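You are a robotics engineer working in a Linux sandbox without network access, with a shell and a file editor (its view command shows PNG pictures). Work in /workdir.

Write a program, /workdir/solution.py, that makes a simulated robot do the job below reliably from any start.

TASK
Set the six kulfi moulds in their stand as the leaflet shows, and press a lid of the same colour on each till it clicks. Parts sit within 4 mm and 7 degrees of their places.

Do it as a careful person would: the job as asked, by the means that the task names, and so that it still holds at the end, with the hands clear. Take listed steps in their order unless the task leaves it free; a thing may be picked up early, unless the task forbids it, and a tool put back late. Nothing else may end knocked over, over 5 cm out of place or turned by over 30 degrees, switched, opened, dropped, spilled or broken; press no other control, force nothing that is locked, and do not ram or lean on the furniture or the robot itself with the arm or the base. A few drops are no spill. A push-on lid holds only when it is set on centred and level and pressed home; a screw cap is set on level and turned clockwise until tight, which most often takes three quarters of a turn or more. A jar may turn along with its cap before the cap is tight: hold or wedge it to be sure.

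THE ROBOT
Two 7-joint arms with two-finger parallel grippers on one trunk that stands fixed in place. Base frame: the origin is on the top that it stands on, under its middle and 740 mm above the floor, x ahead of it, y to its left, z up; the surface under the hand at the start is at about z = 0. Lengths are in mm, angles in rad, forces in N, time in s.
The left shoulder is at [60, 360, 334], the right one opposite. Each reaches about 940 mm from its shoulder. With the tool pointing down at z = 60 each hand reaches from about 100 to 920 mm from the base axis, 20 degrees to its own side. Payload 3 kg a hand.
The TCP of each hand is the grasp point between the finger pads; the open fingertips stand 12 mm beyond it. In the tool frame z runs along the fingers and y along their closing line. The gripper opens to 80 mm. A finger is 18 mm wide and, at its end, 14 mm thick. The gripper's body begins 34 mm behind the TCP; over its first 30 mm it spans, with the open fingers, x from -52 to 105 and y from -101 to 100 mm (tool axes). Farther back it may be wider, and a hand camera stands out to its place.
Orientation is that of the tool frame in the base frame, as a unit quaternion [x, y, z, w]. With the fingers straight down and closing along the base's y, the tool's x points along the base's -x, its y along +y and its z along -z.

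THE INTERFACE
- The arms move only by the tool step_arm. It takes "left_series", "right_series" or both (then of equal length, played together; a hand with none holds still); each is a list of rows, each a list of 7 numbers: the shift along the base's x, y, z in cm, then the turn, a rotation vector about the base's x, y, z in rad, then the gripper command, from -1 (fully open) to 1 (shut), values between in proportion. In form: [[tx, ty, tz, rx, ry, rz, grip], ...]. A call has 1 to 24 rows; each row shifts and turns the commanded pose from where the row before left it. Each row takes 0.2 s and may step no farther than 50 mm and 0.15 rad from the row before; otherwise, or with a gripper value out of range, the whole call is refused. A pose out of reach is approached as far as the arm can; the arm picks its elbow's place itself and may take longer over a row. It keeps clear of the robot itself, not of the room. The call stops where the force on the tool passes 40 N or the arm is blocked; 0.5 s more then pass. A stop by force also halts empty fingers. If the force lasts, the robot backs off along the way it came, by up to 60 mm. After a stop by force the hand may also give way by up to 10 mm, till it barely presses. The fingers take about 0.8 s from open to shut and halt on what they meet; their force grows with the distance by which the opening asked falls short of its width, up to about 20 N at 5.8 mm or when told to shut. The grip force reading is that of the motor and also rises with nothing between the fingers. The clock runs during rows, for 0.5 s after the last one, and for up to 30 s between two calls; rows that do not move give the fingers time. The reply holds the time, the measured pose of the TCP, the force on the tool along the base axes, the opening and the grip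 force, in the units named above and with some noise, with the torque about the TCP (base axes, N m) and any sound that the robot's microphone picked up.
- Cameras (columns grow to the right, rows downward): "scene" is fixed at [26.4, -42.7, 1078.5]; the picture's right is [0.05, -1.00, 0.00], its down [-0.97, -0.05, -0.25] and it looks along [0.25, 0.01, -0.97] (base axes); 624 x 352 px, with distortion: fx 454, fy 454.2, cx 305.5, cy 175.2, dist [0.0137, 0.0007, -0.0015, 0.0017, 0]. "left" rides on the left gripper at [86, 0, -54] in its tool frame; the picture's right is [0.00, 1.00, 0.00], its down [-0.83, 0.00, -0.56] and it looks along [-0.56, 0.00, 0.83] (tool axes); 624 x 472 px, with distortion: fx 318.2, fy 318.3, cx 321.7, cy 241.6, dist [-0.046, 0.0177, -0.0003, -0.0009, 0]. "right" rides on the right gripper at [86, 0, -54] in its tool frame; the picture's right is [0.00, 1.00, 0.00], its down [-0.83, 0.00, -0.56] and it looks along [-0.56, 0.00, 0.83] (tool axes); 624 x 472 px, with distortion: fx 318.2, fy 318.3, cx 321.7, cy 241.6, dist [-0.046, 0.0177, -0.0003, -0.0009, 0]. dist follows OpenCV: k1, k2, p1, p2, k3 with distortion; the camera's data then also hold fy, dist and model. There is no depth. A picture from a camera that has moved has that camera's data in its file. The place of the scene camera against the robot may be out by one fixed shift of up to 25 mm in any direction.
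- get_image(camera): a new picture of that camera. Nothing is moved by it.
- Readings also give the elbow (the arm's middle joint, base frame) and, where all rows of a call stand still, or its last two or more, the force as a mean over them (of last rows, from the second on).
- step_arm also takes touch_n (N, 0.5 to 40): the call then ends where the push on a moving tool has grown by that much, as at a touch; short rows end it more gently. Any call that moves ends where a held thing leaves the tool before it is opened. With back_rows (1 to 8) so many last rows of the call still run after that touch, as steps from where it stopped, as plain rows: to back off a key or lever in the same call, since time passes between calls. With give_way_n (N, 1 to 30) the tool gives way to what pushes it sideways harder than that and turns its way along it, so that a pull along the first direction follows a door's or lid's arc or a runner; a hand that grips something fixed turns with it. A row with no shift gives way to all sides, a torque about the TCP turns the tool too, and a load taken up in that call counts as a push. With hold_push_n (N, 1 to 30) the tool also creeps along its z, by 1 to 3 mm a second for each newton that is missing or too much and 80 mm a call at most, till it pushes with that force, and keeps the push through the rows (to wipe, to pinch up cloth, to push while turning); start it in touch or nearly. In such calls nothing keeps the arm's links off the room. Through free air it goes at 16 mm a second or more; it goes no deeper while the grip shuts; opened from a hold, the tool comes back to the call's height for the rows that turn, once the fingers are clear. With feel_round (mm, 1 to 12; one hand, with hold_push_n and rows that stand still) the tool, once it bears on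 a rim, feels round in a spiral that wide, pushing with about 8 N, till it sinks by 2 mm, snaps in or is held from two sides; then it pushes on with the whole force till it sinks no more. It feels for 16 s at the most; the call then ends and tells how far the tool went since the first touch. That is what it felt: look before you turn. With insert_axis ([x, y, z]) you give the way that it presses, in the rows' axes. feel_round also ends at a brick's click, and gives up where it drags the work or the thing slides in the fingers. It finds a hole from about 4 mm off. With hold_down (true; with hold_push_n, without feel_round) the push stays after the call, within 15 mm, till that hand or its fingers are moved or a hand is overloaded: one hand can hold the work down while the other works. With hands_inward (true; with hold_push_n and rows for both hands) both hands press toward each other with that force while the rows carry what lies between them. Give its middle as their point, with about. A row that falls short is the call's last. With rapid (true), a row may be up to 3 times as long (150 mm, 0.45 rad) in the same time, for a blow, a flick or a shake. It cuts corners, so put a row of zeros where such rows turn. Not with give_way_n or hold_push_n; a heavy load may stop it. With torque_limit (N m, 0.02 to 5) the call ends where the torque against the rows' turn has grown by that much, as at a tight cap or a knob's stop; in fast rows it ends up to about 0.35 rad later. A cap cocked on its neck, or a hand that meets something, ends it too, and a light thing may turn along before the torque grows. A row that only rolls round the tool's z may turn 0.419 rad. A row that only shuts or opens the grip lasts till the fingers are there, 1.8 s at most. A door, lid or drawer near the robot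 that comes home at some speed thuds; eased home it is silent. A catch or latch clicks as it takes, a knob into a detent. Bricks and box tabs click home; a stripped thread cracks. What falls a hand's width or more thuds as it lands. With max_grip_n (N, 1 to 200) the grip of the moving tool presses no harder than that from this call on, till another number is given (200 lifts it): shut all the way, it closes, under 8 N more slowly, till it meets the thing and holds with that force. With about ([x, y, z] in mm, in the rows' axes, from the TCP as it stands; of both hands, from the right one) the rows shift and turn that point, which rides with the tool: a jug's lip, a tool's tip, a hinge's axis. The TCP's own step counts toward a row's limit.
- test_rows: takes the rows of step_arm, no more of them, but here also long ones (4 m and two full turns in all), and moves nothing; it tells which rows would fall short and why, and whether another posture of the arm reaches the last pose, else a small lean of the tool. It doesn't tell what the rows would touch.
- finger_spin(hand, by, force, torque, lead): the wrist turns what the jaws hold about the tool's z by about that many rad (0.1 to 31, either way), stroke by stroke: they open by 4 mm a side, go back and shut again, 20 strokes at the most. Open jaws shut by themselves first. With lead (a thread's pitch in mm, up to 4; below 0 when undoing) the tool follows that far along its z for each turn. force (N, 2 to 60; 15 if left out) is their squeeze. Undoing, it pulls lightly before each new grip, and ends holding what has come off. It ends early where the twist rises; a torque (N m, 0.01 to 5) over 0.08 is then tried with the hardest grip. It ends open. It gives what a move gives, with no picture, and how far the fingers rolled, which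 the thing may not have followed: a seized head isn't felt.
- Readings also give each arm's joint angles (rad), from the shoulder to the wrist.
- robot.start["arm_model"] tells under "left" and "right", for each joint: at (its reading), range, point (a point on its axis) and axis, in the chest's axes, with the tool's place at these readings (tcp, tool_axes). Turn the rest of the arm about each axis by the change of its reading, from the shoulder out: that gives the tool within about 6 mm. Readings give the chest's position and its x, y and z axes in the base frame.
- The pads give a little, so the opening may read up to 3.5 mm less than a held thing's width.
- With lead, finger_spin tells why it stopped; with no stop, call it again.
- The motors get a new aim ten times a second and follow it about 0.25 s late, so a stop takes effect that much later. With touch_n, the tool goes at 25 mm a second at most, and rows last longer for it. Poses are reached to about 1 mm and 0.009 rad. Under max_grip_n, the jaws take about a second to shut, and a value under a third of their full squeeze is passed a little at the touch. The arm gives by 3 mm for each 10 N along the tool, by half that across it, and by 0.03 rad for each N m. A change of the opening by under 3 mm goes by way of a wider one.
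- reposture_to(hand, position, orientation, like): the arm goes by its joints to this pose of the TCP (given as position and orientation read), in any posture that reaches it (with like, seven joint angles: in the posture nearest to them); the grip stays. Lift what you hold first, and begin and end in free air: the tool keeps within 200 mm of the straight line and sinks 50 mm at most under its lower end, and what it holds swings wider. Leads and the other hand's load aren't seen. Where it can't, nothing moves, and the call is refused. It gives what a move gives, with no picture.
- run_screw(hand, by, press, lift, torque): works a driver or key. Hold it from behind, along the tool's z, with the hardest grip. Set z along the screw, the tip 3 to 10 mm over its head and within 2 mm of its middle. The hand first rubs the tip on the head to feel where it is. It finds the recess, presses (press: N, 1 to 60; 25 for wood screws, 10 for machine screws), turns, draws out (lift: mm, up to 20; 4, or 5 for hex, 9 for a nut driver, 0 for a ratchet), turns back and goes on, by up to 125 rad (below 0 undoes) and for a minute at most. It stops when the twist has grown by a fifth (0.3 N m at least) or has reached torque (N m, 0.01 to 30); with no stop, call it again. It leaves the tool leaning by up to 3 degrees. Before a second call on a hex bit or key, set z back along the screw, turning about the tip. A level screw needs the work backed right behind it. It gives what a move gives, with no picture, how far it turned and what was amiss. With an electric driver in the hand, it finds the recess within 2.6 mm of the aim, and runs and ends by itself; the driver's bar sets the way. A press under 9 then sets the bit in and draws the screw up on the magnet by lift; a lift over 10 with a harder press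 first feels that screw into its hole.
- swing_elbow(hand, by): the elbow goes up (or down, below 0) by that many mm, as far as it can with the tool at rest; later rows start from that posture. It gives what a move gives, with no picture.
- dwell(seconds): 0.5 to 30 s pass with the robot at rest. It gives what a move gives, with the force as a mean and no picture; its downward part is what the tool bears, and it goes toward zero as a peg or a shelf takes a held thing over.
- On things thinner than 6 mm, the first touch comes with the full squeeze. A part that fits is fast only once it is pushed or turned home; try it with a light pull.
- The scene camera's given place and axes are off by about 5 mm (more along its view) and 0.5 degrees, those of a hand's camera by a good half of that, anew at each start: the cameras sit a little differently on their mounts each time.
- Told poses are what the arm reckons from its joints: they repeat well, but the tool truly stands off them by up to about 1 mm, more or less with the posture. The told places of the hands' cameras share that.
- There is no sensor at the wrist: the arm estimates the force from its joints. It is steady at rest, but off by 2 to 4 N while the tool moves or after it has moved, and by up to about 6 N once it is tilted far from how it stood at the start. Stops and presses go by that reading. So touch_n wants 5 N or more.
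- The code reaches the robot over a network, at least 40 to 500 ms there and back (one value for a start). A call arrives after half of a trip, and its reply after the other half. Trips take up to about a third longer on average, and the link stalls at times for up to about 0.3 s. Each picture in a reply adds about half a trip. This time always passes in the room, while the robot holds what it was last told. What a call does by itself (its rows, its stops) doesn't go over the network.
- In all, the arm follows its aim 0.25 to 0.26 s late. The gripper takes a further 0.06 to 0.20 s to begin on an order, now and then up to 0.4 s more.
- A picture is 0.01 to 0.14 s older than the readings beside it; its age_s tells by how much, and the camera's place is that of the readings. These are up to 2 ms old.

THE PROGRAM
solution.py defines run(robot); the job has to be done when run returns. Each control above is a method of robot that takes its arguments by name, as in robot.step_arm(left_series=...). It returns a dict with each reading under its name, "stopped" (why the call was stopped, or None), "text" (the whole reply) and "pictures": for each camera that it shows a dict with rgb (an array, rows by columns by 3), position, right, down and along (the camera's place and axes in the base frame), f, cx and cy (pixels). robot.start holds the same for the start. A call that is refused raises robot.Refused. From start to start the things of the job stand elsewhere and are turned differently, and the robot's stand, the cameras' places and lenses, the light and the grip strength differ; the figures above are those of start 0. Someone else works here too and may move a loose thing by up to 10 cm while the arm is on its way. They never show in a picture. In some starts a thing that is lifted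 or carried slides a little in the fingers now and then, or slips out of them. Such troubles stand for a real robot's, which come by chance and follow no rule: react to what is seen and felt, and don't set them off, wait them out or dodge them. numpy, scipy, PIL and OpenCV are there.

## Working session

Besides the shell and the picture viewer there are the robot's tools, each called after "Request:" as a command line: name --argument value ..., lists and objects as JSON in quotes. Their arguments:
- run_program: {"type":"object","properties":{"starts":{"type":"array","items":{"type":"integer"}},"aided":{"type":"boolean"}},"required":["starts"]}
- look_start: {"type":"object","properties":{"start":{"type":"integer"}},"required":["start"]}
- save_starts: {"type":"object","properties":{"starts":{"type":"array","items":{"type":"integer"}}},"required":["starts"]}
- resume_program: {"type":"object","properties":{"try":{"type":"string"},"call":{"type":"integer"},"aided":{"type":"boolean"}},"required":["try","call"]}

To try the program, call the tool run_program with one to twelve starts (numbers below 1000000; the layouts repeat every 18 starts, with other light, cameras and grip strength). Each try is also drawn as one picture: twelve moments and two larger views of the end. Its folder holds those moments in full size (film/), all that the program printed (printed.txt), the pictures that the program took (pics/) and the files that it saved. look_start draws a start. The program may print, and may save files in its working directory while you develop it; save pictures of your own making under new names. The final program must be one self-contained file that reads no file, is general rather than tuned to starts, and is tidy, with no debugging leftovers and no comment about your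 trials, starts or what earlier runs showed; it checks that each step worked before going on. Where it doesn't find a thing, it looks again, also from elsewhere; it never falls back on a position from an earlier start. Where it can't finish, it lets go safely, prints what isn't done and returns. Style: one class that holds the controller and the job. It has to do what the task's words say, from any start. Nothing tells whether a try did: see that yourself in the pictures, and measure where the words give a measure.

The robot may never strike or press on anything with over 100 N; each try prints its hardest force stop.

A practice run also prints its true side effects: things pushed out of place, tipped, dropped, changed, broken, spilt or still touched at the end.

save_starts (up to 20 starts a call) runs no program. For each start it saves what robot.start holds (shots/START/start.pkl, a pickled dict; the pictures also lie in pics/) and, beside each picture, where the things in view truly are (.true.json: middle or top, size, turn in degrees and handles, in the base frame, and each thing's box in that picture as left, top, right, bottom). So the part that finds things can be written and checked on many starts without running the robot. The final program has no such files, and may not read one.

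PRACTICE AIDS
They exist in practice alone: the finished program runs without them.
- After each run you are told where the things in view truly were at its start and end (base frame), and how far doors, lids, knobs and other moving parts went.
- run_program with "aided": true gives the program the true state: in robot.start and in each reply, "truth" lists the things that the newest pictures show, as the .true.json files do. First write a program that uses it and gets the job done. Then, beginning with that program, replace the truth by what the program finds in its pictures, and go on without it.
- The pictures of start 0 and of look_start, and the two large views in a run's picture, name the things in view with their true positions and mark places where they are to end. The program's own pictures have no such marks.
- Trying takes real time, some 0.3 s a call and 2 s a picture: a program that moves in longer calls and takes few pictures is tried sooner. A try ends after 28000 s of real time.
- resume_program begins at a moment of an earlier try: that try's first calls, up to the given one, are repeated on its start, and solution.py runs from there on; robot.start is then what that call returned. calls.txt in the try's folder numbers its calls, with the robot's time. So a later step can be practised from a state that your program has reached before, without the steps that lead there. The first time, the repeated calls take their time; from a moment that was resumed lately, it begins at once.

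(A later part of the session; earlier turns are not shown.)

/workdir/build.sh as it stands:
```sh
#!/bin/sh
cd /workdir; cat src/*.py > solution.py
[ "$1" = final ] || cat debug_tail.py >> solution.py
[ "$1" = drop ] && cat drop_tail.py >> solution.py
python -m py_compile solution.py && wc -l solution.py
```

```bash
cd /workdir; ./build.sh final; cp solution.py final_v2.py; awk 'length > 120' solution.py; grep -n "pickle\|open(\|truth\|debug\|Dbg" solution.py; python - <<'EOF'
import ast,re,collections
s=open('/workdir/solution.py').read(); t=ast.parse(s)
names=[n.name for n in ast.walk(t) if isinstance(n,ast.FunctionDef)]+[x.id for n in t.body if isinstance(n,ast.Assign) for tg in n.targets for x in ast.walk(tg) if isinstance(x,ast.Name)]
print([n for n in names if len(re.findall(r'\b'+n+r'\b',s))<2], [n.name for n in t.body if isinstance(n,(ast.ClassDef,ast.FunctionDef))])
EOF
python -m pyflakes solution.py 2>&1 | head -3
```

```text
1463 solution.py
['__init__'] ['KulfiJob', 'run']
python3.13: No module named pyflakes
```

Request:
run_program --starts '[104,105,106,107,108,109,110,111,112,113,114,115]'

```text
start 104: the program ran to its end; ended at 536 s after 311 calls; force stops 0; side effects: none; picture: runs/036_start104/film.png
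truly, at the start (base frame, mm): kulfi stand middle [351.0, -82.0, 23.0], turned -2.0 degrees; yellow kulfi mould middle [499.0, 204.0, 39.0], turned 9.0 degrees; green kulfi mould middle [507.0, 286.0, 39.0], turned 161.0 degrees; pink kulfi mould middle [319.0, 96.0, 43.0], turned 90.0 degrees; pink kulfi mould middle [401.0, 175.0, 43.0], turned 90.0 degrees; green kulfi mould middle [401.0, 96.0, 43.0], turned 90.0 degrees; yellow kulfi mould middle [319.0, 254.0, 43.0], turned 90.0 degrees; yellow mould lid middle [403.0, -457.0, 12.0], turned 90.0 degrees; green mould lid middle [549.0, -485.0, 8.0], turned 66.0 degrees; pink mould lid middle [403.0, -375.0, 12.0], turned 90.0 degrees; pink mould lid middle [403.0, -293.0, 12.0], turned 90.0 degrees; green mould lid middle [230.0, -322.0, 8.0], turned -153.0 degrees; yellow mould lid middle [224.0, -232.0, 8.0], turned -60.0 degrees; small grey tray middle [360.0, -375.0, 7.0], turned -90.0 degrees; kulfi leaflet middle [627.0, -54.0, 133.0], turned -87.0 degrees; small black tray middle [360.0, 175.0, 7.0], turned -90.0 degrees
truly, at the end (base frame, mm): kulfi stand middle [351.0, -82.0, 23.0], turned -2.0 degrees; yellow kulfi mould middle [421.0, -120.0, 46.0], turned 46.0 degrees; green kulfi mould middle [351.0, -46.0, 46.0], turned 156.0 degrees; pink kulfi mould middle [277.0, -115.0, 46.0], turned 24.0 degrees; pink kulfi mould middle [425.0, -48.0, 46.0], turned 34.0 degrees; green kulfi mould middle [349.0, -119.0, 46.0], turned 161.0 degrees; yellow kulfi mould middle [281.0, -45.0, 46.0], turned -92.0 degrees; yellow mould lid middle [281.0, -45.0, 82.0], turned -145.0 degrees; green mould lid middle [351.0, -46.0, 82.0], turned 33.0 degrees; pink mould lid middle [425.0, -48.0, 82.0], turned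 131.0 degrees; pink mould lid middle [277.0, -115.0, 82.0], turned 178.0 degrees; green mould lid middle [349.0, -119.0, 82.0], turned -103.0 degrees; yellow mould lid middle [421.0, -120.0, 82.0], turned -124.0 degrees; red checked cloth middle [301.0, 470.0, 24.0], its own corners [[383.0, 473.0, 1.0], [331.0, 373.0, 1.0], [215.0, 357.0, 18.0], [347.0, 516.0, 1.0]], 21% lying open; yellow dishcloth middle [490.0, 456.0, 18.0], its own corners [[447.0, 466.0, 6.0], [490.0, 381.0, 1.0], [544.0, 489.0, 6.0], [499.0, 569.0, 2.0]], 25% lying open; small grey tray middle [360.0, -375.0, 7.0], turned -90.0 degrees
At the mould of the front left hole: the left hand didn't arrive: stopped in row 5 (left hand): the force on the tool changed by as much as was asked; the commanded pose now lies on the row's line, as far along as the tool got.
All six moulds are in the stand with their lids on.

start 105: the program ran to its end; ended at 447 s after 261 calls; force stops 0; side effects: none; picture: runs/036_start105/film.png
truly, at the start (base frame, mm): kulfi stand middle [373.0, -94.0, 23.0], turned -99.0 degrees; yellow kulfi mould middle [331.0, 126.0, 43.0], turned 62.0 degrees; green kulfi mould middle [215.0, 103.0, 39.0], turned 97.0 degrees; pink kulfi mould middle [181.0, -156.0, 39.0], turned 99.0 degrees; pink kulfi mould middle [501.0, 168.0, 39.0], turned 164.0 degrees; green kulfi mould middle [407.0, 98.0, 43.0], turned 92.0 degrees; yellow kulfi mould middle [409.0, 186.0, 43.0], turned -119.0 degrees; yellow mould lid middle [327.0, -341.0, 12.0], turned 155.0 degrees; green mould lid middle [416.0, -285.0, 12.0], turned -65.0 degrees; pink mould lid middle [422.0, -376.0, 12.0], turned -102.0 degrees; pink mould lid middle [305.0, -427.0, 12.0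], turned 160.0 degrees; green mould lid middle [533.0, -544.0, 8.0], turned -174.0 degrees; yellow mould lid middle [589.0, -387.0, 8.0], turned -99.0 degrees; kulfi leaflet middle [612.0, -94.0, 133.0], turned -85.0 degrees; teal t-shirt middle [370.0, -668.0, 32.0], its own corners (two of the hem, then the upper outer ends) [[365.0, -589.0, 1.0], [373.0, -661.0, 1.0], [271.0, -717.0, 1.0], [447.0, -613.0, 1.0]], the middle of its top edge [347.0, -752.0, 5.0], 20% lying open; lid middle [690.0, -690.0, 126.0], turned -90.0 degrees
truly, at the end (base frame, mm): kulfi stand middle [373.0, -94.0, 23.0], turned -99.0 degrees; yellow kulfi mould middle [419.0, -29.0, 46.0], turned -45.0 degrees; green kulfi mould middle [338.0, -90.0, 46.0], turned -71.0 degrees; pink kulfi mould middle [397.0, -172.0, 46.0], turned 48.0 degrees; pink kulfi mould middle [348.0, -17.0, 46.0], turned 151.0 degrees; green kulfi mould middle [409.0, -100.0, 46.0], turned 39.0 degrees; yellow kulfi mould middle [326.0, -160.0, 46.0], turned -92.0 degrees; yellow mould lid middle [419.0, -29.0, 82.0], turned -83.0 degrees; green mould lid middle [409.0, -100.0, 82.0], turned -118.0 degrees; pink mould lid middle [397.0, -172.0, 82.0], turned -74.0 degrees; pink mould lid middle [348.0, -17.0, 82.0], turned -80.0 degrees; green mould lid middle [338.0, -90.0, 82.0], turned -120.0 degrees; yellow mould lid middle [326.0, -160.0, 82.0], turned 128.0 degrees; red checked cloth middle [301.0, 470.0, 24.0], its own corners [[383.0, 473.0, 1.0], [331.0, 373.0, 1.0], [215.0, 357.0, 18.0], [347.0, 516.0, 1.0]], 21% lying open; yellow dishcloth middle [490.0, 456.0, 18.0], its own corners [[447.0, 466.0, 6.0], [490.0, 381.0, 1.0], [544.0, 489.0, 6.0], [499.0, 569.0, 2.0]], 25% lying open; small grey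 tray middle [360.0, -375.0, 7.0], turned -90.0 degrees
All six moulds are in the stand with their lids on.

start 106: the program ran to its end; ended at 630 s after 395 calls; force stops 0; side effects: none; picture: runs/036_start106/film.png
truly, at the start (base frame, mm): kulfi stand middle [284.0, 89.0, 23.0], turned 149.0 degrees; yellow kulfi mould middle [492.0, 397.0, 39.0], turned 98.0 degrees; green kulfi mould middle [407.0, 421.0, 43.0], turned -47.0 degrees; pink kulfi mould middle [464.0, 169.0, 39.0], turned -25.0 degrees; pink kulfi mould middle [344.0, 319.0, 43.0], turned 83.0 degrees; green kulfi mould middle [222.0, 486.0, 39.0], turned -114.0 degrees; yellow kulfi mould middle [318.0, 441.0, 43.0], turned 128.0 degrees; yellow mould lid middle [372.0, -253.0, 12.0], turned 166.0 degrees; green mould lid middle [385.0, -164.0, 12.0], turned 84.0 degrees; pink mould lid middle [440.0, -331.0, 8.0], turned -5.0 degrees; pink mould lid middle [402.0, -93.0, 12.0], turned 90.0 degrees; green mould lid middle [516.0, -235.0, 8.0], turned -83.0 degrees; yellow mould lid middle [229.0, -326.0, 8.0], turned 45.0 degrees; kulfi leaflet middle [619.0, 127.0, 133.0], turned -94.0 degrees; small grey tray middle [360.0, -175.0, 7.0], turned -90.0 degrees; stone mortar middle [700.0, -340.0, 45.0], turned -90.0 degrees
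truly, at the end (base frame, mm): kulfi stand middle [284.0, 89.0, 23.0], turned 149.0 degrees; yellow kulfi mould middle [327.0, 20.0, 46.0], turned -14.0 degrees; green kulfi mould middle [302.0, 121.0, 46.0], turned -101.0 degrees; pink kulfi mould middle [364.0, 84.0, 46.0], turned -77.0 degrees; pink kulfi mould middle [204.0, 97.0, 46.0], turned 2.0 degrees; green kulfi mould middle [265.0, 58.0, 46.0], turned -97.0 degrees; yellow kulfi mould middle [241.0, 158.0, 46.0], turned 60.0 degrees; yellow mould lid middle [241.0, 158.0, 82.0], turned -145.0 degrees; green mould lid middle [302.0, 121.0, 82.0], turned 137.0 degrees; pink mould lid middle [204.0, 97.0, 82.0], turned -163.0 degrees; pink mould lid middle [364.0, 84.0, 82.0], turned -14.0 degrees; green mould lid middle [265.0, 58.0, 82.0], turned 0.0 degrees; yellow mould lid middle [327.0, 20.0, 82.0], turned -50.0 degrees; teal t-shirt middle [369.0, -468.0, 32.0], its own corners (two of the hem, then the upper outer ends) [[365.0, -389.0, 1.0], [373.0, -461.0, 1.0], [271.0, -517.0, 1.0], [446.0, -413.0, 1.0]], the middle of its top edge [347.0, -552.0, 5.0], 20% lying open; small black tray middle [360.0, 375.0, 7.0], turned -90.0 degrees; lid middle [690.0, -490.0, 126.0], turned -90.0 degrees
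At the mould of the back right hole: the left hand didn't arrive: stopped in row 5 (left hand): the held thing left the tool; the commanded pose is now the measured one.
At the mould of the front middle hole: the left hand didn't arrive: stopped in row 5 (left hand): the held thing left the tool; the commanded pose is now the measured one.
At the mould of the front middle hole: no loose green mould is to be seen.
At the mould of the front middle hole: no loose green mould is to be seen.
All six moulds are in the stand with their lids on.

start 107: the program ran to its end; ended at 448 s after 275 calls; force stops 0; side effects: none; picture: runs/036_start107/film.png
truly, at the start (base frame, mm): kulfi stand middle [381.0, -29.0, 23.0], turned -89.0 degrees; yellow kulfi mould middle [387.0, 188.0, 43.0], turned 175.0 degrees; green kulfi mould middle [516.0, 317.0, 39.0], turned -160.0 degrees; pink kulfi mould middle [228.0, 34.0, 39.0], turned -116.0 degrees; pink kulfi mould middle [391.0, 310.0, 43.0], turned -115.0 degrees; green kulfi mould middle [495.0, 229.0, 39.0], turned 145.0 degrees; yellow kulfi mould middle [318.0, 304.0, 43.0], turned 90.0 degrees; yellow mould lid middle [214.0, -396.0, 8.0], turned -55.0 degrees; green mould lid middle [403.0, -240.0, 12.0], turned 45.0 degrees; pink mould lid middle [331.0, -421.0, 12.0], turned 75.0 degrees; pink mould lid middle [567.0, -346.0, 8.0], turned 147.0 degrees; green mould lid middle [220.0, -190.0, 8.0], turned 82.0 degrees; yellow mould lid middle [318.0, -262.0, 12.0], turned -89.0 degrees; kulfi leaflet middle [588.0, -74.0, 133.0], turned -85.0 degrees; small grey tray middle [360.0, -325.0, 7.0], turned -90.0 degrees; small black tray middle [360.0, 225.0, 7.0], turned -90.0 degrees
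truly, at the end (base frame, mm): kulfi stand middle [381.0, -29.0, 23.0], turned -89.0 degrees; yellow kulfi mould middle [416.0, 43.0, 46.0], turned 94.0 degrees; green kulfi mould middle [344.0, -28.0, 46.0], turned -173.0 degrees; pink kulfi mould middle [417.0, -100.0, 46.0], turned -88.0 degrees; pink kulfi mould middle [344.0, 44.0, 46.0], turned -164.0 degrees; green kulfi mould middle [418.0, -27.0, 46.0], turned 48.0 degrees; yellow kulfi mould middle [346.0, -102.0, 46.0], turned -58.0 degrees; yellow mould lid middle [346.0, -102.0, 82.0], turned 117.0 degrees; green mould lid middle [418.0, -27.0, 82.0], turned 78.0 degrees; pink mould lid middle [344.0, 44.0, 82.0], turned 131.0 degrees; pink mould lid middle [417.0, -100.0, 82.0], turned 123.0 degrees; green mould lid middle [344.0, -28.0, 82.0], turned -169.0 degrees; yellow mould lid middle [416.0, 43.0, 82.0], turned 59.0 degrees; red checked cloth middle [301.0, 520.0, 24.0], its own corners [[383.0, 523.0, 1.0], [331.0, 423.0, 1.0], [215.0, 407.0, 18.0], [347.0, 566.0, 1.0]], 21% lying open; yellow dishcloth middle [490.0, 506.0, 18.0], its own corners [[447.0, 516.0, 6.0], [490.0, 431.0, 1.0], [544.0, 539.0, 6.0], [499.0, 619.0, 2.0]], 25% lying open; small grey tray middle [360.0, -325.0, 7.0], turned -90.0 degrees
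All six moulds are in the stand with their lids on.

start 108: the program ran to its end; ended at 537 s after 317 calls; force stops 0; side effects: none; picture: runs/036_start108/film.png
truly, at the start (base frame, mm): kulfi stand middle [319.0, 1.0, 23.0], turned 47.0 degrees; yellow kulfi mould middle [319.0, 275.0, 43.0], turned 90.0 degrees; green kulfi mould middle [342.0, 342.0, 43.0], turned 140.0 degrees; pink kulfi mould middle [319.0, 196.0, 43.0], turned 90.0 degrees; pink kulfi mould middle [401.0, 275.0, 43.0], turned 90.0 degrees; green kulfi mould middle [221.0, 291.0, 39.0], turned 15.0 degrees; yellow kulfi mould middle [502.0, 395.0, 39.0], turned 105.0 degrees; yellow mould lid middle [571.0, -349.0, 8.0], turned -152.0 degrees; green mould lid middle [534.0, -271.0, 8.0], turned -93.0 degrees; pink mould lid middle [241.0, -303.0, 8.0], turned -11.0 degrees; pink mould lid middle [364.0, -434.0, 8.0], turned 90.0 degrees; green mould lid middle [365.0, -253.0, 12.0], turned -84.0 degrees; yellow mould lid middle [211.0, -183.0, 8.0], turned -158.0 degrees; kulfi leaflet middle [615.0, -3.0, 133.0], turned -102.0 degrees; small black tray middle [360.0, 275.0, 7.0], turned -90.0 degrees; stone mortar middle [700.0, -440.0, 45.0], turned -90.0 degrees
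truly, at the end (base frame, mm): kulfi stand middle [319.0, 1.0, 23.0], turned 47.0 degrees; yellow kulfi mould middle [393.0, 28.0, 46.0], turned -115.0 degrees; green kulfi mould middle [291.0, 26.0, 46.0], turned 174.0 degrees; pink kulfi mould middle [296.0, -75.0, 46.0], turned 108.0 degrees; pink kulfi mould middle [343.0, 79.0, 46.0], turned 15.0 degrees; green kulfi mould middle [344.0, -23.0, 46.0], turned -95.0 degrees; yellow kulfi mould middle [243.0, -26.0, 46.0], turned -19.0 degrees; yellow mould lid middle [243.0, -26.0, 82.0], turned -147.0 degrees; green mould lid middle [291.0, 26.0, 82.0], turned -174.0 degrees; pink mould lid middle [296.0, -75.0, 82.0], turned 90.0 degrees; pink mould lid middle [343.0, 79.0, 82.0], turned 177.0 degrees; green mould lid middle [344.0, -23.0, 82.0], turned -14.0 degrees; yellow mould lid middle [393.0, 28.0, 82.0], turned 152.0 degrees; teal t-shirt middle [369.0, -568.0, 32.0], its own corners (two of the hem, then the upper outer ends) [[365.0, -489.0, 1.0], [373.0, -561.0, 1.0], [271.0, -617.0, 1.0], [446.0, -513.0, 1.0]], the middle of its top edge [347.0, -652.0, 5.0], 20% lying open; red checked cloth middle [302.0, 570.0, 24.0], its own corners [[383.0, 573.0, 1.0], [331.0, 473.0, 1.0], [215.0, 457.0, 18.0], [347.0, 616.0, 1.0]], 21% lying open; yellow dishcloth middle [490.0, 556.0, 18.0], its own corners [[447.0, 566.0, 6.0], [490.0, 481.0, 1.0], [544.0, 589.0, 6.0], [499.0, 669.0, 2.0]], 25% lying open
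At the lid of the front right hole: the right hand didn't arrive: stopped in row 8 (right hand): the held thing left the tool; the commanded pose is now the measured one.
All six moulds are in the stand with their lids on.

start 109: the program ran to its end; ended at 494 s after 276 calls; force stops 0; side effects: none; picture: runs/036_start109/film.png
truly, at the start (base frame, mm): kulfi stand middle [389.0, 16.0, 23.0], turned -91.0 degrees; yellow kulfi mould middle [215.0, 383.0, 39.0], turned -100.0 degrees; green kulfi mould middle [370.0, 325.0, 43.0], turned 19.0 degrees; pink kulfi mould middle [211.0, 99.0, 39.0], turned 57.0 degrees; pink kulfi mould middle [216.0, 246.0, 39.0], turned 11.0 degrees; green kulfi mould middle [405.0, 219.0, 43.0], turned -54.0 degrees; yellow kulfi mould middle [501.0, 288.0, 39.0], turned 1.0 degrees; yellow mould lid middle [403.0, -357.0, 12.0], turned 90.0 degrees; green mould lid middle [225.0, -312.0, 8.0], turned -80.0 degrees; pink mould lid middle [213.0, -102.0, 8.0], turned -23.0 degrees; pink mould lid middle [575.0, -278.0, 8.0], turned 108.0 degrees; green mould lid middle [382.0, -254.0, 12.0], turned 157.0 degrees; yellow mould lid middle [222.0, -185.0, 8.0], turned 162.0 degrees; kulfi leaflet middle [583.0, 28.0, 133.0], turned -88.0 degrees; small grey tray middle [360.0, -275.0, 7.0], turned -90.0 degrees; small black tray middle [360.0, 275.0, 7.0], turned -90.0 degrees
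truly, at the end (base frame, mm): kulfi stand middle [389.0, 16.0, 23.0], turned -91.0 degrees; yellow kulfi mould middle [351.0, -57.0, 46.0], turned 96.0 degrees; green kulfi mould middle [354.0, 16.0, 46.0], turned 170.0 degrees; pink kulfi mould middle [423.0, -56.0, 46.0], turned 98.0 degrees; pink kulfi mould middle [353.0, 89.0, 46.0], turned 168.0 degrees; green kulfi mould middle [424.0, 15.0, 46.0], turned 12.0 degrees; yellow kulfi mould middle [424.0, 88.0, 46.0], turned 5.0 degrees; yellow mould lid middle [351.0, -57.0, 82.0], turned 96.0 degrees; green mould lid middle [354.0, 16.0, 82.0], turned 88.0 degrees; pink mould lid middle [423.0, -56.0, 82.0], turned 87.0 degrees; pink mould lid middle [353.0, 89.0, 82.0], turned 64.0 degrees; green mould lid middle [424.0, 15.0, 82.0], turned -87.0 degrees; yellow mould lid middle [424.0, 88.0, 82.0], turned -94.0 degrees; teal t-shirt middle [370.0, -568.0, 32.0], its own corners (two of the hem, then the upper outer ends) [[365.0, -489.0, 1.0], [373.0, -561.0, 1.0], [271.0, -617.0, 1.0], [447.0, -513.0, 1.0]], the middle of its top edge [347.0, -652.0, 5.0], 20% lying open; red checked cloth middle [301.0, 570.0, 24.0], its own corners [[383.0, 573.0, 1.0], [331.0, 473.0, 1.0], [215.0, 457.0, 18.0], [347.0, 616.0, 1.0]], 21% lying open; yellow dishcloth middle [490.0, 556.0, 18.0], its own corners [[447.0, 566.0, 6.0], [489.0, 481.0, 1.0], [544.0, 589.0, 6.0], [499.0, 669.0, 2.0]], 25% lying open
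All six moulds are in the stand with their lids on.

start 110: the program ran to its end; ended at 523 s after 281 calls; force stops 0; side effects: none; picture: runs/036_start110/film.png
truly, at the start (base frame, mm): kulfi stand middle [365.0, -44.0, 23.0], turned -85.0 degrees; yellow kulfi mould middle [388.0, 252.0, 43.0], turned -127.0 degrees; green kulfi mould middle [498.0, 333.0, 39.0], turned 55.0 degrees; pink kulfi mould middle [204.0, 5.0, 39.0], turned -76.0 degrees; pink kulfi mould middle [320.0, 146.0, 43.0], turned -89.0 degrees; green kulfi mould middle [500.0, 206.0, 39.0], turned 88.0 degrees; yellow kulfi mould middle [319.0, 304.0, 43.0], turned 90.0 degrees; yellow mould lid middle [388.0, -420.0, 12.0], turned 14.0 degrees; green mould lid middle [311.0, -378.0, 12.0], turned 74.0 degrees; pink mould lid middle [521.0, -314.0, 8.0], turned 168.0 degrees; pink mould lid middle [409.0, -228.0, 12.0], turned 107.0 degrees; green mould lid middle [212.0, -354.0, 8.0], turned 166.0 degrees; yellow mould lid middle [194.0, -139.0, 8.0], turned 8.0 degrees; kulfi leaflet middle [652.0, -40.0, 133.0], turned -93.0 degrees; small black tray middle [360.0, 225.0, 7.0], turned -90.0 degrees; stone mortar middle [700.0, -490.0, 45.0], turned -90.0 degrees
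truly, at the end (base frame, mm): kulfi stand middle [365.0, -44.0, 23.0], turned -85.0 degrees; yellow kulfi mould middle [396.0, 31.0, 46.0], turned -142.0 degrees; green kulfi mould middle [328.0, -48.0, 46.0], turned 39.0 degrees; pink kulfi mould middle [408.0, -112.0, 46.0], turned -80.0 degrees; pink kulfi mould middle [323.0, 25.0, 46.0], turned -91.0 degrees; green kulfi mould middle [402.0, -40.0, 46.0], turned 59.0 degrees; yellow kulfi mould middle [337.0, -119.0, 46.0], turned -30.0 degrees; yellow mould lid middle [337.0, -119.0, 82.0], turned 74.0 degrees; green mould lid middle [402.0, -40.0, 82.0], turned 118.0 degrees; pink mould lid middle [323.0, 25.0, 82.0], turned 173.0 degrees; pink mould lid middle [408.0, -112.0, 82.0], turned 61.0 degrees; green mould lid middle [328.0, -48.0, 82.0], turned -55.0 degrees; yellow mould lid middle [396.0, 31.0, 82.0], turned 47.0 degrees; red checked cloth middle [302.0, 520.0, 24.0], its own corners [[383.0, 523.0, 1.0], [331.0, 423.0, 1.0], [215.0, 407.0, 18.0], [347.0, 566.0, 1.0]], 21% lying open; yellow dishcloth middle [490.0, 506.0, 18.0], its own corners [[447.0, 516.0, 6.0], [490.0, 431.0, 1.0], [544.0, 539.0, 6.0], [499.0, 619.0, 2.0]], 25% lying open; small grey tray middle [360.0, -325.0, 7.0], turned -90.0 degrees
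All six moulds are in the stand with their lids on.

start 111: the program ran to its end; ended at 465 s after 299 calls; force stops 0; side effects: none; picture: runs/036_start111/film.png
truly, at the start (base frame, mm): kulfi stand middle [262.0, -57.0, 23.0], turned -1.0 degrees; yellow kulfi mould middle [214.0, 106.0, 39.0], turned -36.0 degrees; green kulfi mould middle [503.0, 336.0, 39.0], turned 63.0 degrees; pink kulfi mould middle [322.0, 131.0, 43.0], turned 90.0 degrees; pink kulfi mould middle [383.0, 249.0, 43.0], turned 14.0 degrees; green kulfi mould middle [401.0, 154.0, 43.0], turned 99.0 degrees; yellow mould lid middle [481.0, -406.0, 8.0], turned -121.0 degrees; green mould lid middle [436.0, -126.0, 8.0], turned 86.0 degrees; pink mould lid middle [412.0, -323.0, 12.0], turned 162.0 degrees; pink mould lid middle [441.0, -35.0, 8.0], turned 134.0 degrees; green mould lid middle [222.0, -325.0, 8.0], turned -112.0 degrees; yellow mould lid middle [379.0, -399.0, 12.0], turned -84.0 degrees; kulfi leaflet middle [641.0, -97.0, 133.0], turned -84.0 degrees; small grey tray middle [360.0, -325.0, 7.0], turned -90.0 degrees; small black tray middle [363.0, 210.0, 7.0], turned -90.0 degrees; teal t-shirt middle [370.0, -618.0, 32.0], its own corners (two of the hem, then the upper outer ends) [[365.0, -539.0, 1.0], [373.0, -611.0, 1.0], [271.0, -667.0, 1.0], [447.0, -563.0, 1.0]], the middle of its top edge [347.0, -702.0, 5.0], 20% lying open
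truly, at the end (base frame, mm): kulfi stand middle [262.0, -57.0, 23.0], turned -1.0 degrees; yellow kulfi mould middle [334.0, -93.0, 46.0], turned 6.0 degrees; green kulfi mould middle [263.0, -21.0, 46.0], turned 31.0 degrees; pink kulfi mould middle [190.0, -92.0, 46.0], turned 21.0 degrees; pink kulfi mould middle [335.0, -22.0, 46.0], turned -10.0 degrees; green kulfi mould middle [262.0, -93.0, 46.0], turned 74.0 degrees; yellow kulfi mould middle [191.0, -20.0, 46.0], turned 117.0 degrees; yellow mould lid middle [191.0, -20.0, 82.0], turned -72.0 degrees; green mould lid middle [262.0, -93.0, 82.0], turned 109.0 degrees; pink mould lid middle [335.0, -22.0, 82.0], turned -167.0 degrees; pink mould lid middle [190.0, -92.0, 82.0], turned 169.0 degrees; green mould lid middle [263.0, -21.0, 82.0], turned -43.0 degrees; yellow mould lid middle [334.0, -93.0, 82.0], turned 20.0 degrees; red checked cloth middle [301.0, 520.0, 24.0], its own corners [[383.0, 523.0, 1.0], [331.0, 423.0, 1.0], [215.0, 407.0, 18.0], [347.0, 566.0, 1.0]], 21% lying open; yellow dishcloth middle [490.0, 506.0, 18.0], its own corners [[447.0, 516.0, 6.0], [490.0, 431.0, 1.0], [544.0, 539.0, 6.0], [499.0, 619.0, 2.0]], 25% lying open; small grey tray middle [360.0, -325.0, 7.0], turned -90.0 degrees
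At the mould of the back right hole: the left hand didn't arrive: stopped in row 5 (left hand): the force on the tool changed by as much as was asked; the commanded pose now lies on the row's line, as far along as the tool got.
All six moulds are in the stand with their lids on.

start 112: the program ran to its end; ended at 579 s after 279 calls; force stops 0; side effects: none; picture: runs/036_start112/film.png
truly, at the start (base frame, mm): kulfi stand middle [392.0, -102.0, 23.0], turned -87.0 degrees; yellow kulfi mould middle [319.0, 175.0, 43.0], turned 90.0 degrees; green kulfi mould middle [435.0, 364.0, 39.0], turned -179.0 degrees; pink kulfi mould middle [494.0, 287.0, 39.0], turned -7.0 degrees; pink kulfi mould middle [213.0, 134.0, 39.0], turned -90.0 degrees; green kulfi mould middle [408.0, 190.0, 43.0], turned -108.0 degrees; yellow kulfi mould middle [227.0, 288.0, 39.0], turned 7.0 degrees; yellow mould lid middle [582.0, -477.0, 8.0], turned 114.0 degrees; green mould lid middle [361.0, -471.0, 12.0], turned 172.0 degrees; pink mould lid middle [231.0, -251.0, 8.0], turned -39.0 degrees; pink mould lid middle [392.0, -318.0, 12.0], turned 156.0 degrees; green mould lid middle [228.0, -377.0, 8.0], turned 114.0 degrees; yellow mould lid middle [220.0, -96.0, 8.0], turned 23.0 degrees; kulfi leaflet middle [620.0, -142.0, 133.0], turned -94.0 degrees; stone mortar middle [700.0, -540.0, 45.0], turned -90.0 degrees; small grey tray middle [360.0, -375.0, 7.0], turned -90.0 degrees
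truly, at the end (base frame, mm): kulfi stand middle [392.0, -102.0, 23.0], turned -87.0 degrees; yellow kulfi mould middle [425.0, -28.0, 46.0], turned -176.0 degrees; green kulfi mould middle [355.0, -104.0, 46.0], turned 53.0 degrees; pink kulfi mould middle [353.0, -31.0, 46.0], turned -21.0 degrees; pink kulfi mould middle [432.0, -173.0, 46.0], turned -4.0 degrees; green kulfi mould middle [429.0, -100.0, 46.0], turned 171.0 degrees; yellow kulfi mould middle [361.0, -175.0, 46.0], turned -144.0 degrees; yellow mould lid middle [361.0, -175.0, 82.0], turned 76.0 degrees; green mould lid middle [355.0, -104.0, 82.0], turned -48.0 degrees; pink mould lid middle [353.0, -31.0, 82.0], turned -83.0 degrees; pink mould lid middle [432.0, -173.0, 82.0], turned -28.0 degrees; green mould lid middle [429.0, -100.0, 82.0], turned -111.0 degrees; yellow mould lid middle [425.0, -28.0, 82.0], turned 75.0 degrees; red checked cloth middle [301.0, 470.0, 24.0], its own corners [[383.0, 473.0, 1.0], [331.0, 373.0, 1.0], [215.0, 357.0, 18.0], [347.0, 516.0, 1.0]], 21% lying open; yellow dishcloth middle [490.0, 456.0, 18.0], its own corners [[447.0, 466.0, 6.0], [490.0, 381.0, 1.0], [544.0, 489.0, 6.0], [499.0, 569.0, 2.0]], 25% lying open; small grey tray middle [360.0, -375.0, 7.0], turned -90.0 degrees
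All six moulds are in the stand with their lids on.

start 113: the program ran to its end; ended at 732 s after 374 calls; force stops 0; side effects: none; picture: runs/036_start113/film.png
truly, at the start (base frame, mm): kulfi stand middle [374.0, -117.0, 23.0], turned -87.0 degrees; yellow kulfi mould middle [247.0, -14.0, 39.0], turned 155.0 degrees; green kulfi mould middle [388.0, 154.0, 43.0], turned -136.0 degrees; pink kulfi mould middle [213.0, 104.0, 39.0], turned -12.0 degrees; pink kulfi mould middle [503.0, 236.0, 39.0], turned -109.0 degrees; green kulfi mould middle [222.0, 195.0, 39.0], turned -24.0 degrees; yellow kulfi mould middle [319.0, 254.0, 43.0], turned 90.0 degrees; yellow mould lid middle [419.0, -312.0, 12.0], turned -180.0 degrees; green mould lid middle [212.0, -226.0, 8.0], turned -162.0 degrees; pink mould lid middle [588.0, -435.0, 8.0], turned 73.0 degrees; pink mould lid middle [213.0, -512.0, 8.0], turned 156.0 degrees; green mould lid middle [215.0, -319.0, 8.0], turned 103.0 degrees; yellow mould lid middle [312.0, -423.0, 12.0], turned -105.0 degrees; kulfi leaflet middle [635.0, -88.0, 133.0], turned -84.0 degrees; small grey tray middle [360.0, -375.0, 7.0], turned -90.0 degrees; stone mortar middle [700.0, -540.0, 45.0], turned -90.0 degrees
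truly, at the end (base frame, mm): kulfi stand middle [374.0, -117.0, 23.0], turned -87.0 degrees; yellow kulfi mould middle [406.0, -44.0, 46.0], turned -164.0 degrees; green kulfi mould middle [409.0, -116.0, 46.0], turned 161.0 degrees; pink kulfi mould middle [413.0, -188.0, 46.0], turned 50.0 degrees; pink kulfi mould middle [334.0, -46.0, 46.0], turned -95.0 degrees; green kulfi mould middle [338.0, -119.0, 46.0], turned 28.0 degrees; yellow kulfi mould middle [341.0, -191.0, 46.0], turned -32.0 degrees; yellow mould lid middle [406.0, -44.0, 82.0], turned -111.0 degrees; green mould lid middle [409.0, -116.0, 82.0], turned 54.0 degrees; pink mould lid middle [413.0, -188.0, 82.0], turned 179.0 degrees; pink mould lid middle [334.0, -46.0, 82.0], turned 55.0 degrees; green mould lid middle [338.0, -119.0, 82.0], turned -117.0 degrees; yellow mould lid middle [341.0, -191.0, 82.0], turned -73.0 degrees; red checked cloth middle [301.0, 470.0, 24.0], its own corners [[383.0, 473.0, 1.0], [331.0, 373.0, 1.0], [215.0, 357.0, 18.0], [347.0, 516.0, 1.0]], 21% lying open; yellow dishcloth middle [490.0, 456.0, 18.0], its own corners [[447.0, 466.0, 6.0], [490.0, 381.0, 1.0], [544.0, 489.0, 6.0], [499.0, 569.0, 2.0]], 25% lying open; small grey tray middle [360.0, -375.0, 7.0], turned -90.0 degrees
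At the mould of the back left hole: the yellow mould isn't where it was.
At the mould of the front middle hole: the left hand didn't arrive: stopped in row 7 (left hand): the held thing left the tool; the commanded pose is now the measured one.
All six moulds are in the stand with their lids on.

start 114: the program ran to its end; ended at 564 s after 333 calls; force stops 0; side effects: none; picture: runs/036_start114/film.png
truly, at the start (base frame, mm): kulfi stand middle [360.0, -100.0, 23.0], turned -90.0 degrees; yellow kulfi mould middle [388.0, 183.0, 43.0], turned 138.0 degrees; green kulfi mould middle [327.0, 259.0, 43.0], turned 38.0 degrees; pink kulfi mould middle [198.0, -89.0, 39.0], turned 22.0 degrees; pink kulfi mould middle [498.0, 231.0, 39.0], turned -33.0 degrees; green kulfi mould middle [320.0, 153.0, 43.0], turned -90.0 degrees; yellow kulfi mould middle [225.0, 274.0, 39.0], turned 151.0 degrees; yellow mould lid middle [225.0, -404.0, 8.0], turned 25.0 degrees; green mould lid middle [491.0, -369.0, 8.0], turned -70.0 degrees; pink mould lid middle [221.0, -201.0, 8.0], turned 20.0 degrees; pink mould lid middle [403.0, -385.0, 12.0], turned -87.0 degrees; green mould lid middle [376.0, -304.0, 12.0], turned -56.0 degrees; yellow mould lid middle [225.0, -316.0, 8.0], turned 41.0 degrees; small grey tray middle [371.0, -383.0, 7.0], turned -90.0 degrees; kulfi leaflet middle [646.0, -159.0, 133.0], turned -92.0 degrees; small black tray middle [360.0, 175.0, 7.0], turned -90.0 degrees
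truly, at the end (base frame, mm): kulfi stand middle [360.0, -100.0, 23.0], turned -90.0 degrees; yellow kulfi mould middle [396.0, -27.0, 46.0], turned 109.0 degrees; green kulfi mould middle [325.0, -101.0, 46.0], turned -152.0 degrees; pink kulfi mould middle [396.0, -172.0, 46.0], turned -19.0 degrees; pink kulfi mould middle [324.0, -28.0, 46.0], turned -59.0 degrees; green kulfi mould middle [396.0, -99.0, 46.0], turned -21.0 degrees; yellow kulfi mould middle [324.0, -172.0, 46.0], turned 37.0 degrees; yellow mould lid middle [324.0, -172.0, 82.0], turned 161.0 degrees; green mould lid middle [325.0, -101.0, 82.0], turned -27.0 degrees; pink mould lid middle [396.0, -172.0, 82.0], turned -129.0 degrees; pink mould lid middle [324.0, -28.0, 82.0], turned -36.0 degrees; green mould lid middle [396.0, -99.0, 82.0], turned -78.0 degrees; yellow mould lid middle [396.0, -27.0, 82.0], turned 105.0 degrees; red checked cloth middle [302.0, 470.0, 24.0], its own corners [[383.0, 473.0, 1.0], [331.0, 373.0, 1.0], [215.0, 357.0, 18.0], [347.0, 516.0, 1.0]], 21% lying open; small grey tray middle [371.0, -383.0, 7.0], turned -90.0 degrees; yellow dishcloth middle [490.0, 456.0, 18.0], its own corners [[447.0, 466.0, 6.0], [490.0, 381.0, 1.0], [544.0, 489.0, 6.0], [499.0, 569.0, 2.0]], 25% lying open
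At the mould of the back middle hole: the left hand didn't arrive: stopped in row 5 (left hand): the held thing left the tool; the commanded pose is now the measured one.
All six moulds are in the stand with their lids on.

start 115: the program ran to its end; ended at 545 s after 315 calls; force stops 0; side effects: none; picture: runs/036_start115/film.png
truly, at the start (base frame, mm): kulfi stand middle [264.0, 11.0, 23.0], turned 172.0 degrees; yellow kulfi mould middle [219.0, 276.0, 39.0], turned 17.0 degrees; green kulfi mould middle [401.0, 354.0, 43.0], turned 90.0 degrees; pink kulfi mould middle [319.0, 196.0, 43.0], turned 90.0 degrees; pink kulfi mould middle [502.0, 335.0, 39.0], turned 71.0 degrees; green kulfi mould middle [451.0, -2.0, 39.0], turned -72.0 degrees; yellow kulfi mould middle [381.0, 269.0, 43.0], turned -112.0 degrees; yellow mould lid middle [354.0, -370.0, 12.0], turned -51.0 degrees; green mould lid middle [215.0, -404.0, 8.0], turned 105.0 degrees; pink mould lid middle [619.0, -237.0, 8.0], turned -99.0 degrees; pink mould lid middle [519.0, -366.0, 8.0], turned 101.0 degrees; green mould lid middle [364.0, -123.0, 8.0], turned -176.0 degrees; yellow mould lid middle [343.0, -280.0, 12.0], turned 117.0 degrees; kulfi leaflet middle [608.0, 43.0, 133.0], turned -89.0 degrees; stone mortar middle [700.0, -440.0, 45.0], turned -90.0 degrees; small black tray middle [360.0, 275.0, 7.0], turned -90.0 degrees
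truly, at the end (base frame, mm): kulfi stand middle [264.0, 11.0, 23.0], turned 172.0 degrees; yellow kulfi mould middle [198.0, 56.0, 46.0], turned 32.0 degrees; green kulfi mould middle [260.0, -24.0, 46.0], turned 48.0 degrees; pink kulfi mould middle [340.0, 37.0, 46.0], turned 141.0 degrees; pink kulfi mould middle [188.0, -16.0, 46.0], turned 50.0 degrees; green kulfi mould middle [268.0, 47.0, 46.0], turned -80.0 degrees; yellow kulfi mould middle [331.0, -33.0, 46.0], turned 103.0 degrees; yellow mould lid middle [331.0, -33.0, 82.0], turned 69.0 degrees; green mould lid middle [260.0, -24.0, 82.0], turned -138.0 degrees; pink mould lid middle [340.0, 37.0, 82.0], turned 36.0 degrees; pink mould lid middle [188.0, -16.0, 82.0], turned 141.0 degrees; green mould lid middle [268.0, 47.0, 82.0], turned 127.0 degrees; yellow mould lid middle [198.0, 56.0, 82.0], turned 129.0 degrees; teal t-shirt middle [369.0, -568.0, 32.0], its own corners (two of the hem, then the upper outer ends) [[365.0, -489.0, 1.0], [373.0, -561.0, 1.0], [271.0, -617.0, 1.0], [446.0, -513.0, 1.0]], the middle of its top edge [347.0, -652.0, 5.0], 20% lying open; red checked cloth middle [302.0, 570.0, 24.0], its own corners [[383.0, 573.0, 1.0], [331.0, 473.0, 1.0], [215.0, 457.0, 18.0], [347.0, 616.0, 1.0]], 21% lying open; yellow dishcloth middle [490.0, 556.0, 18.0], its own corners [[447.0, 566.0, 6.0], [490.0, 481.0, 1.0], [544.0, 589.0, 6.0], [499.0, 669.0, 2.0]], 25% lying open
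At the mould of the back middle hole: the right hand didn't arrive: stopped in row 6 (right hand): the held thing left the tool; the commanded pose is now the measured one.
All six moulds are in the stand with their lids on.
```

```bash
cd /workdir; cat > chk.py <<'EOF'
import numpy as np
D={104:((351,-82,-2),'y421,-120 g351,-46 p277,-115 p425,-48 g349,-119 y281,-45'),
105:((373,-94,-99),'y419,-29 g338,-90 p397,-172 p348,-17 g409,-100 y326,-160'),
106:((284,89,149),'y327,20 g302,121 p364,84 p204,97 g265,58 y241,158'),
107:((381,-29,-89),'y416,43 g344,-28 p417,-100 p344,44 g418,-27 y346,-102'),
108:((319,1,47),'y393,28 g291,26 p296,-75 p343,79 g344,-23 y243,-26'),
109:((389,16,-91),'y351,-57 g354,16 p423,-56 p353,89 g424,15 y424,88'),
110:((365,-44,-85),'y396,31 g328,-48 p408,-112 p323,25 g402,-40 y337,-119'),
111:((262,-57,-1),'y334,-93 g263,-21 p190,-92 p335,-22 g262,-93 y191,-20'),
112:((392,-102,-87),'y425,-28 g355,-104 p353,-31 p432,-173 g429,-100 y361,-175'),
113:((374,-117,-87),'y406,-44 g409,-116 p413,-188 p334,-46 g338,-119 y341,-191'),
114:((360,-100,-90),'y396,-27 g325,-101 p396,-172 p324,-28 g396,-99 y324,-172'),
115:((264,11,172),'y198,56 g260,-24 p340,37 p188,-16 g268,47 y331,-33')}
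want={(72,36):'p',(0,36):'g',(-72,36):'y',(72,-36):'y',(0,-36):'g',(-72,-36):'p'}
for s,((x,y,a),t) in D.items():
    a=np.radians(a); R=np.array([[np.cos(a),-np.sin(a)],[np.sin(a),np.cos(a)]]); e=[];ok=True
    for m in t.split():
        p=(np.array(m[1:].split(','),float)-(x,y))@R; h=min(want,key=lambda h:np.linalg.norm(p-h)); e.append(np.linalg.norm(p-h)); ok&=want[h]==m[0]
    print(s,'pattern',ok,'worst offset %.1f'%max(e))
EOF
python chk.py; cmp solution.py final_v2.py && echo same; ls runs/036_start104; sed -n 1,3p runs/036_start104/calls.txt
```

```text
104 pattern True worst offset 1.6
105 pattern True worst offset 1.7
106 pattern True worst offset 1.8
107 pattern True worst offset 1.9
108 pattern True worst offset 1.8
109 pattern True worst offset 2.3
110 pattern True worst offset 1.6
111 pattern True worst offset 1.4
112 pattern True worst offset 1.4
113 pattern True worst offset 1.3
114 pattern True worst offset 1.4
115 pattern True worst offset 1.8
same
calls.txt
film
film.png
pics
printed.txt
solution.py
1 1.3 s step_arm
2 2.6 s step_arm
3 3.5 s step_arm
```

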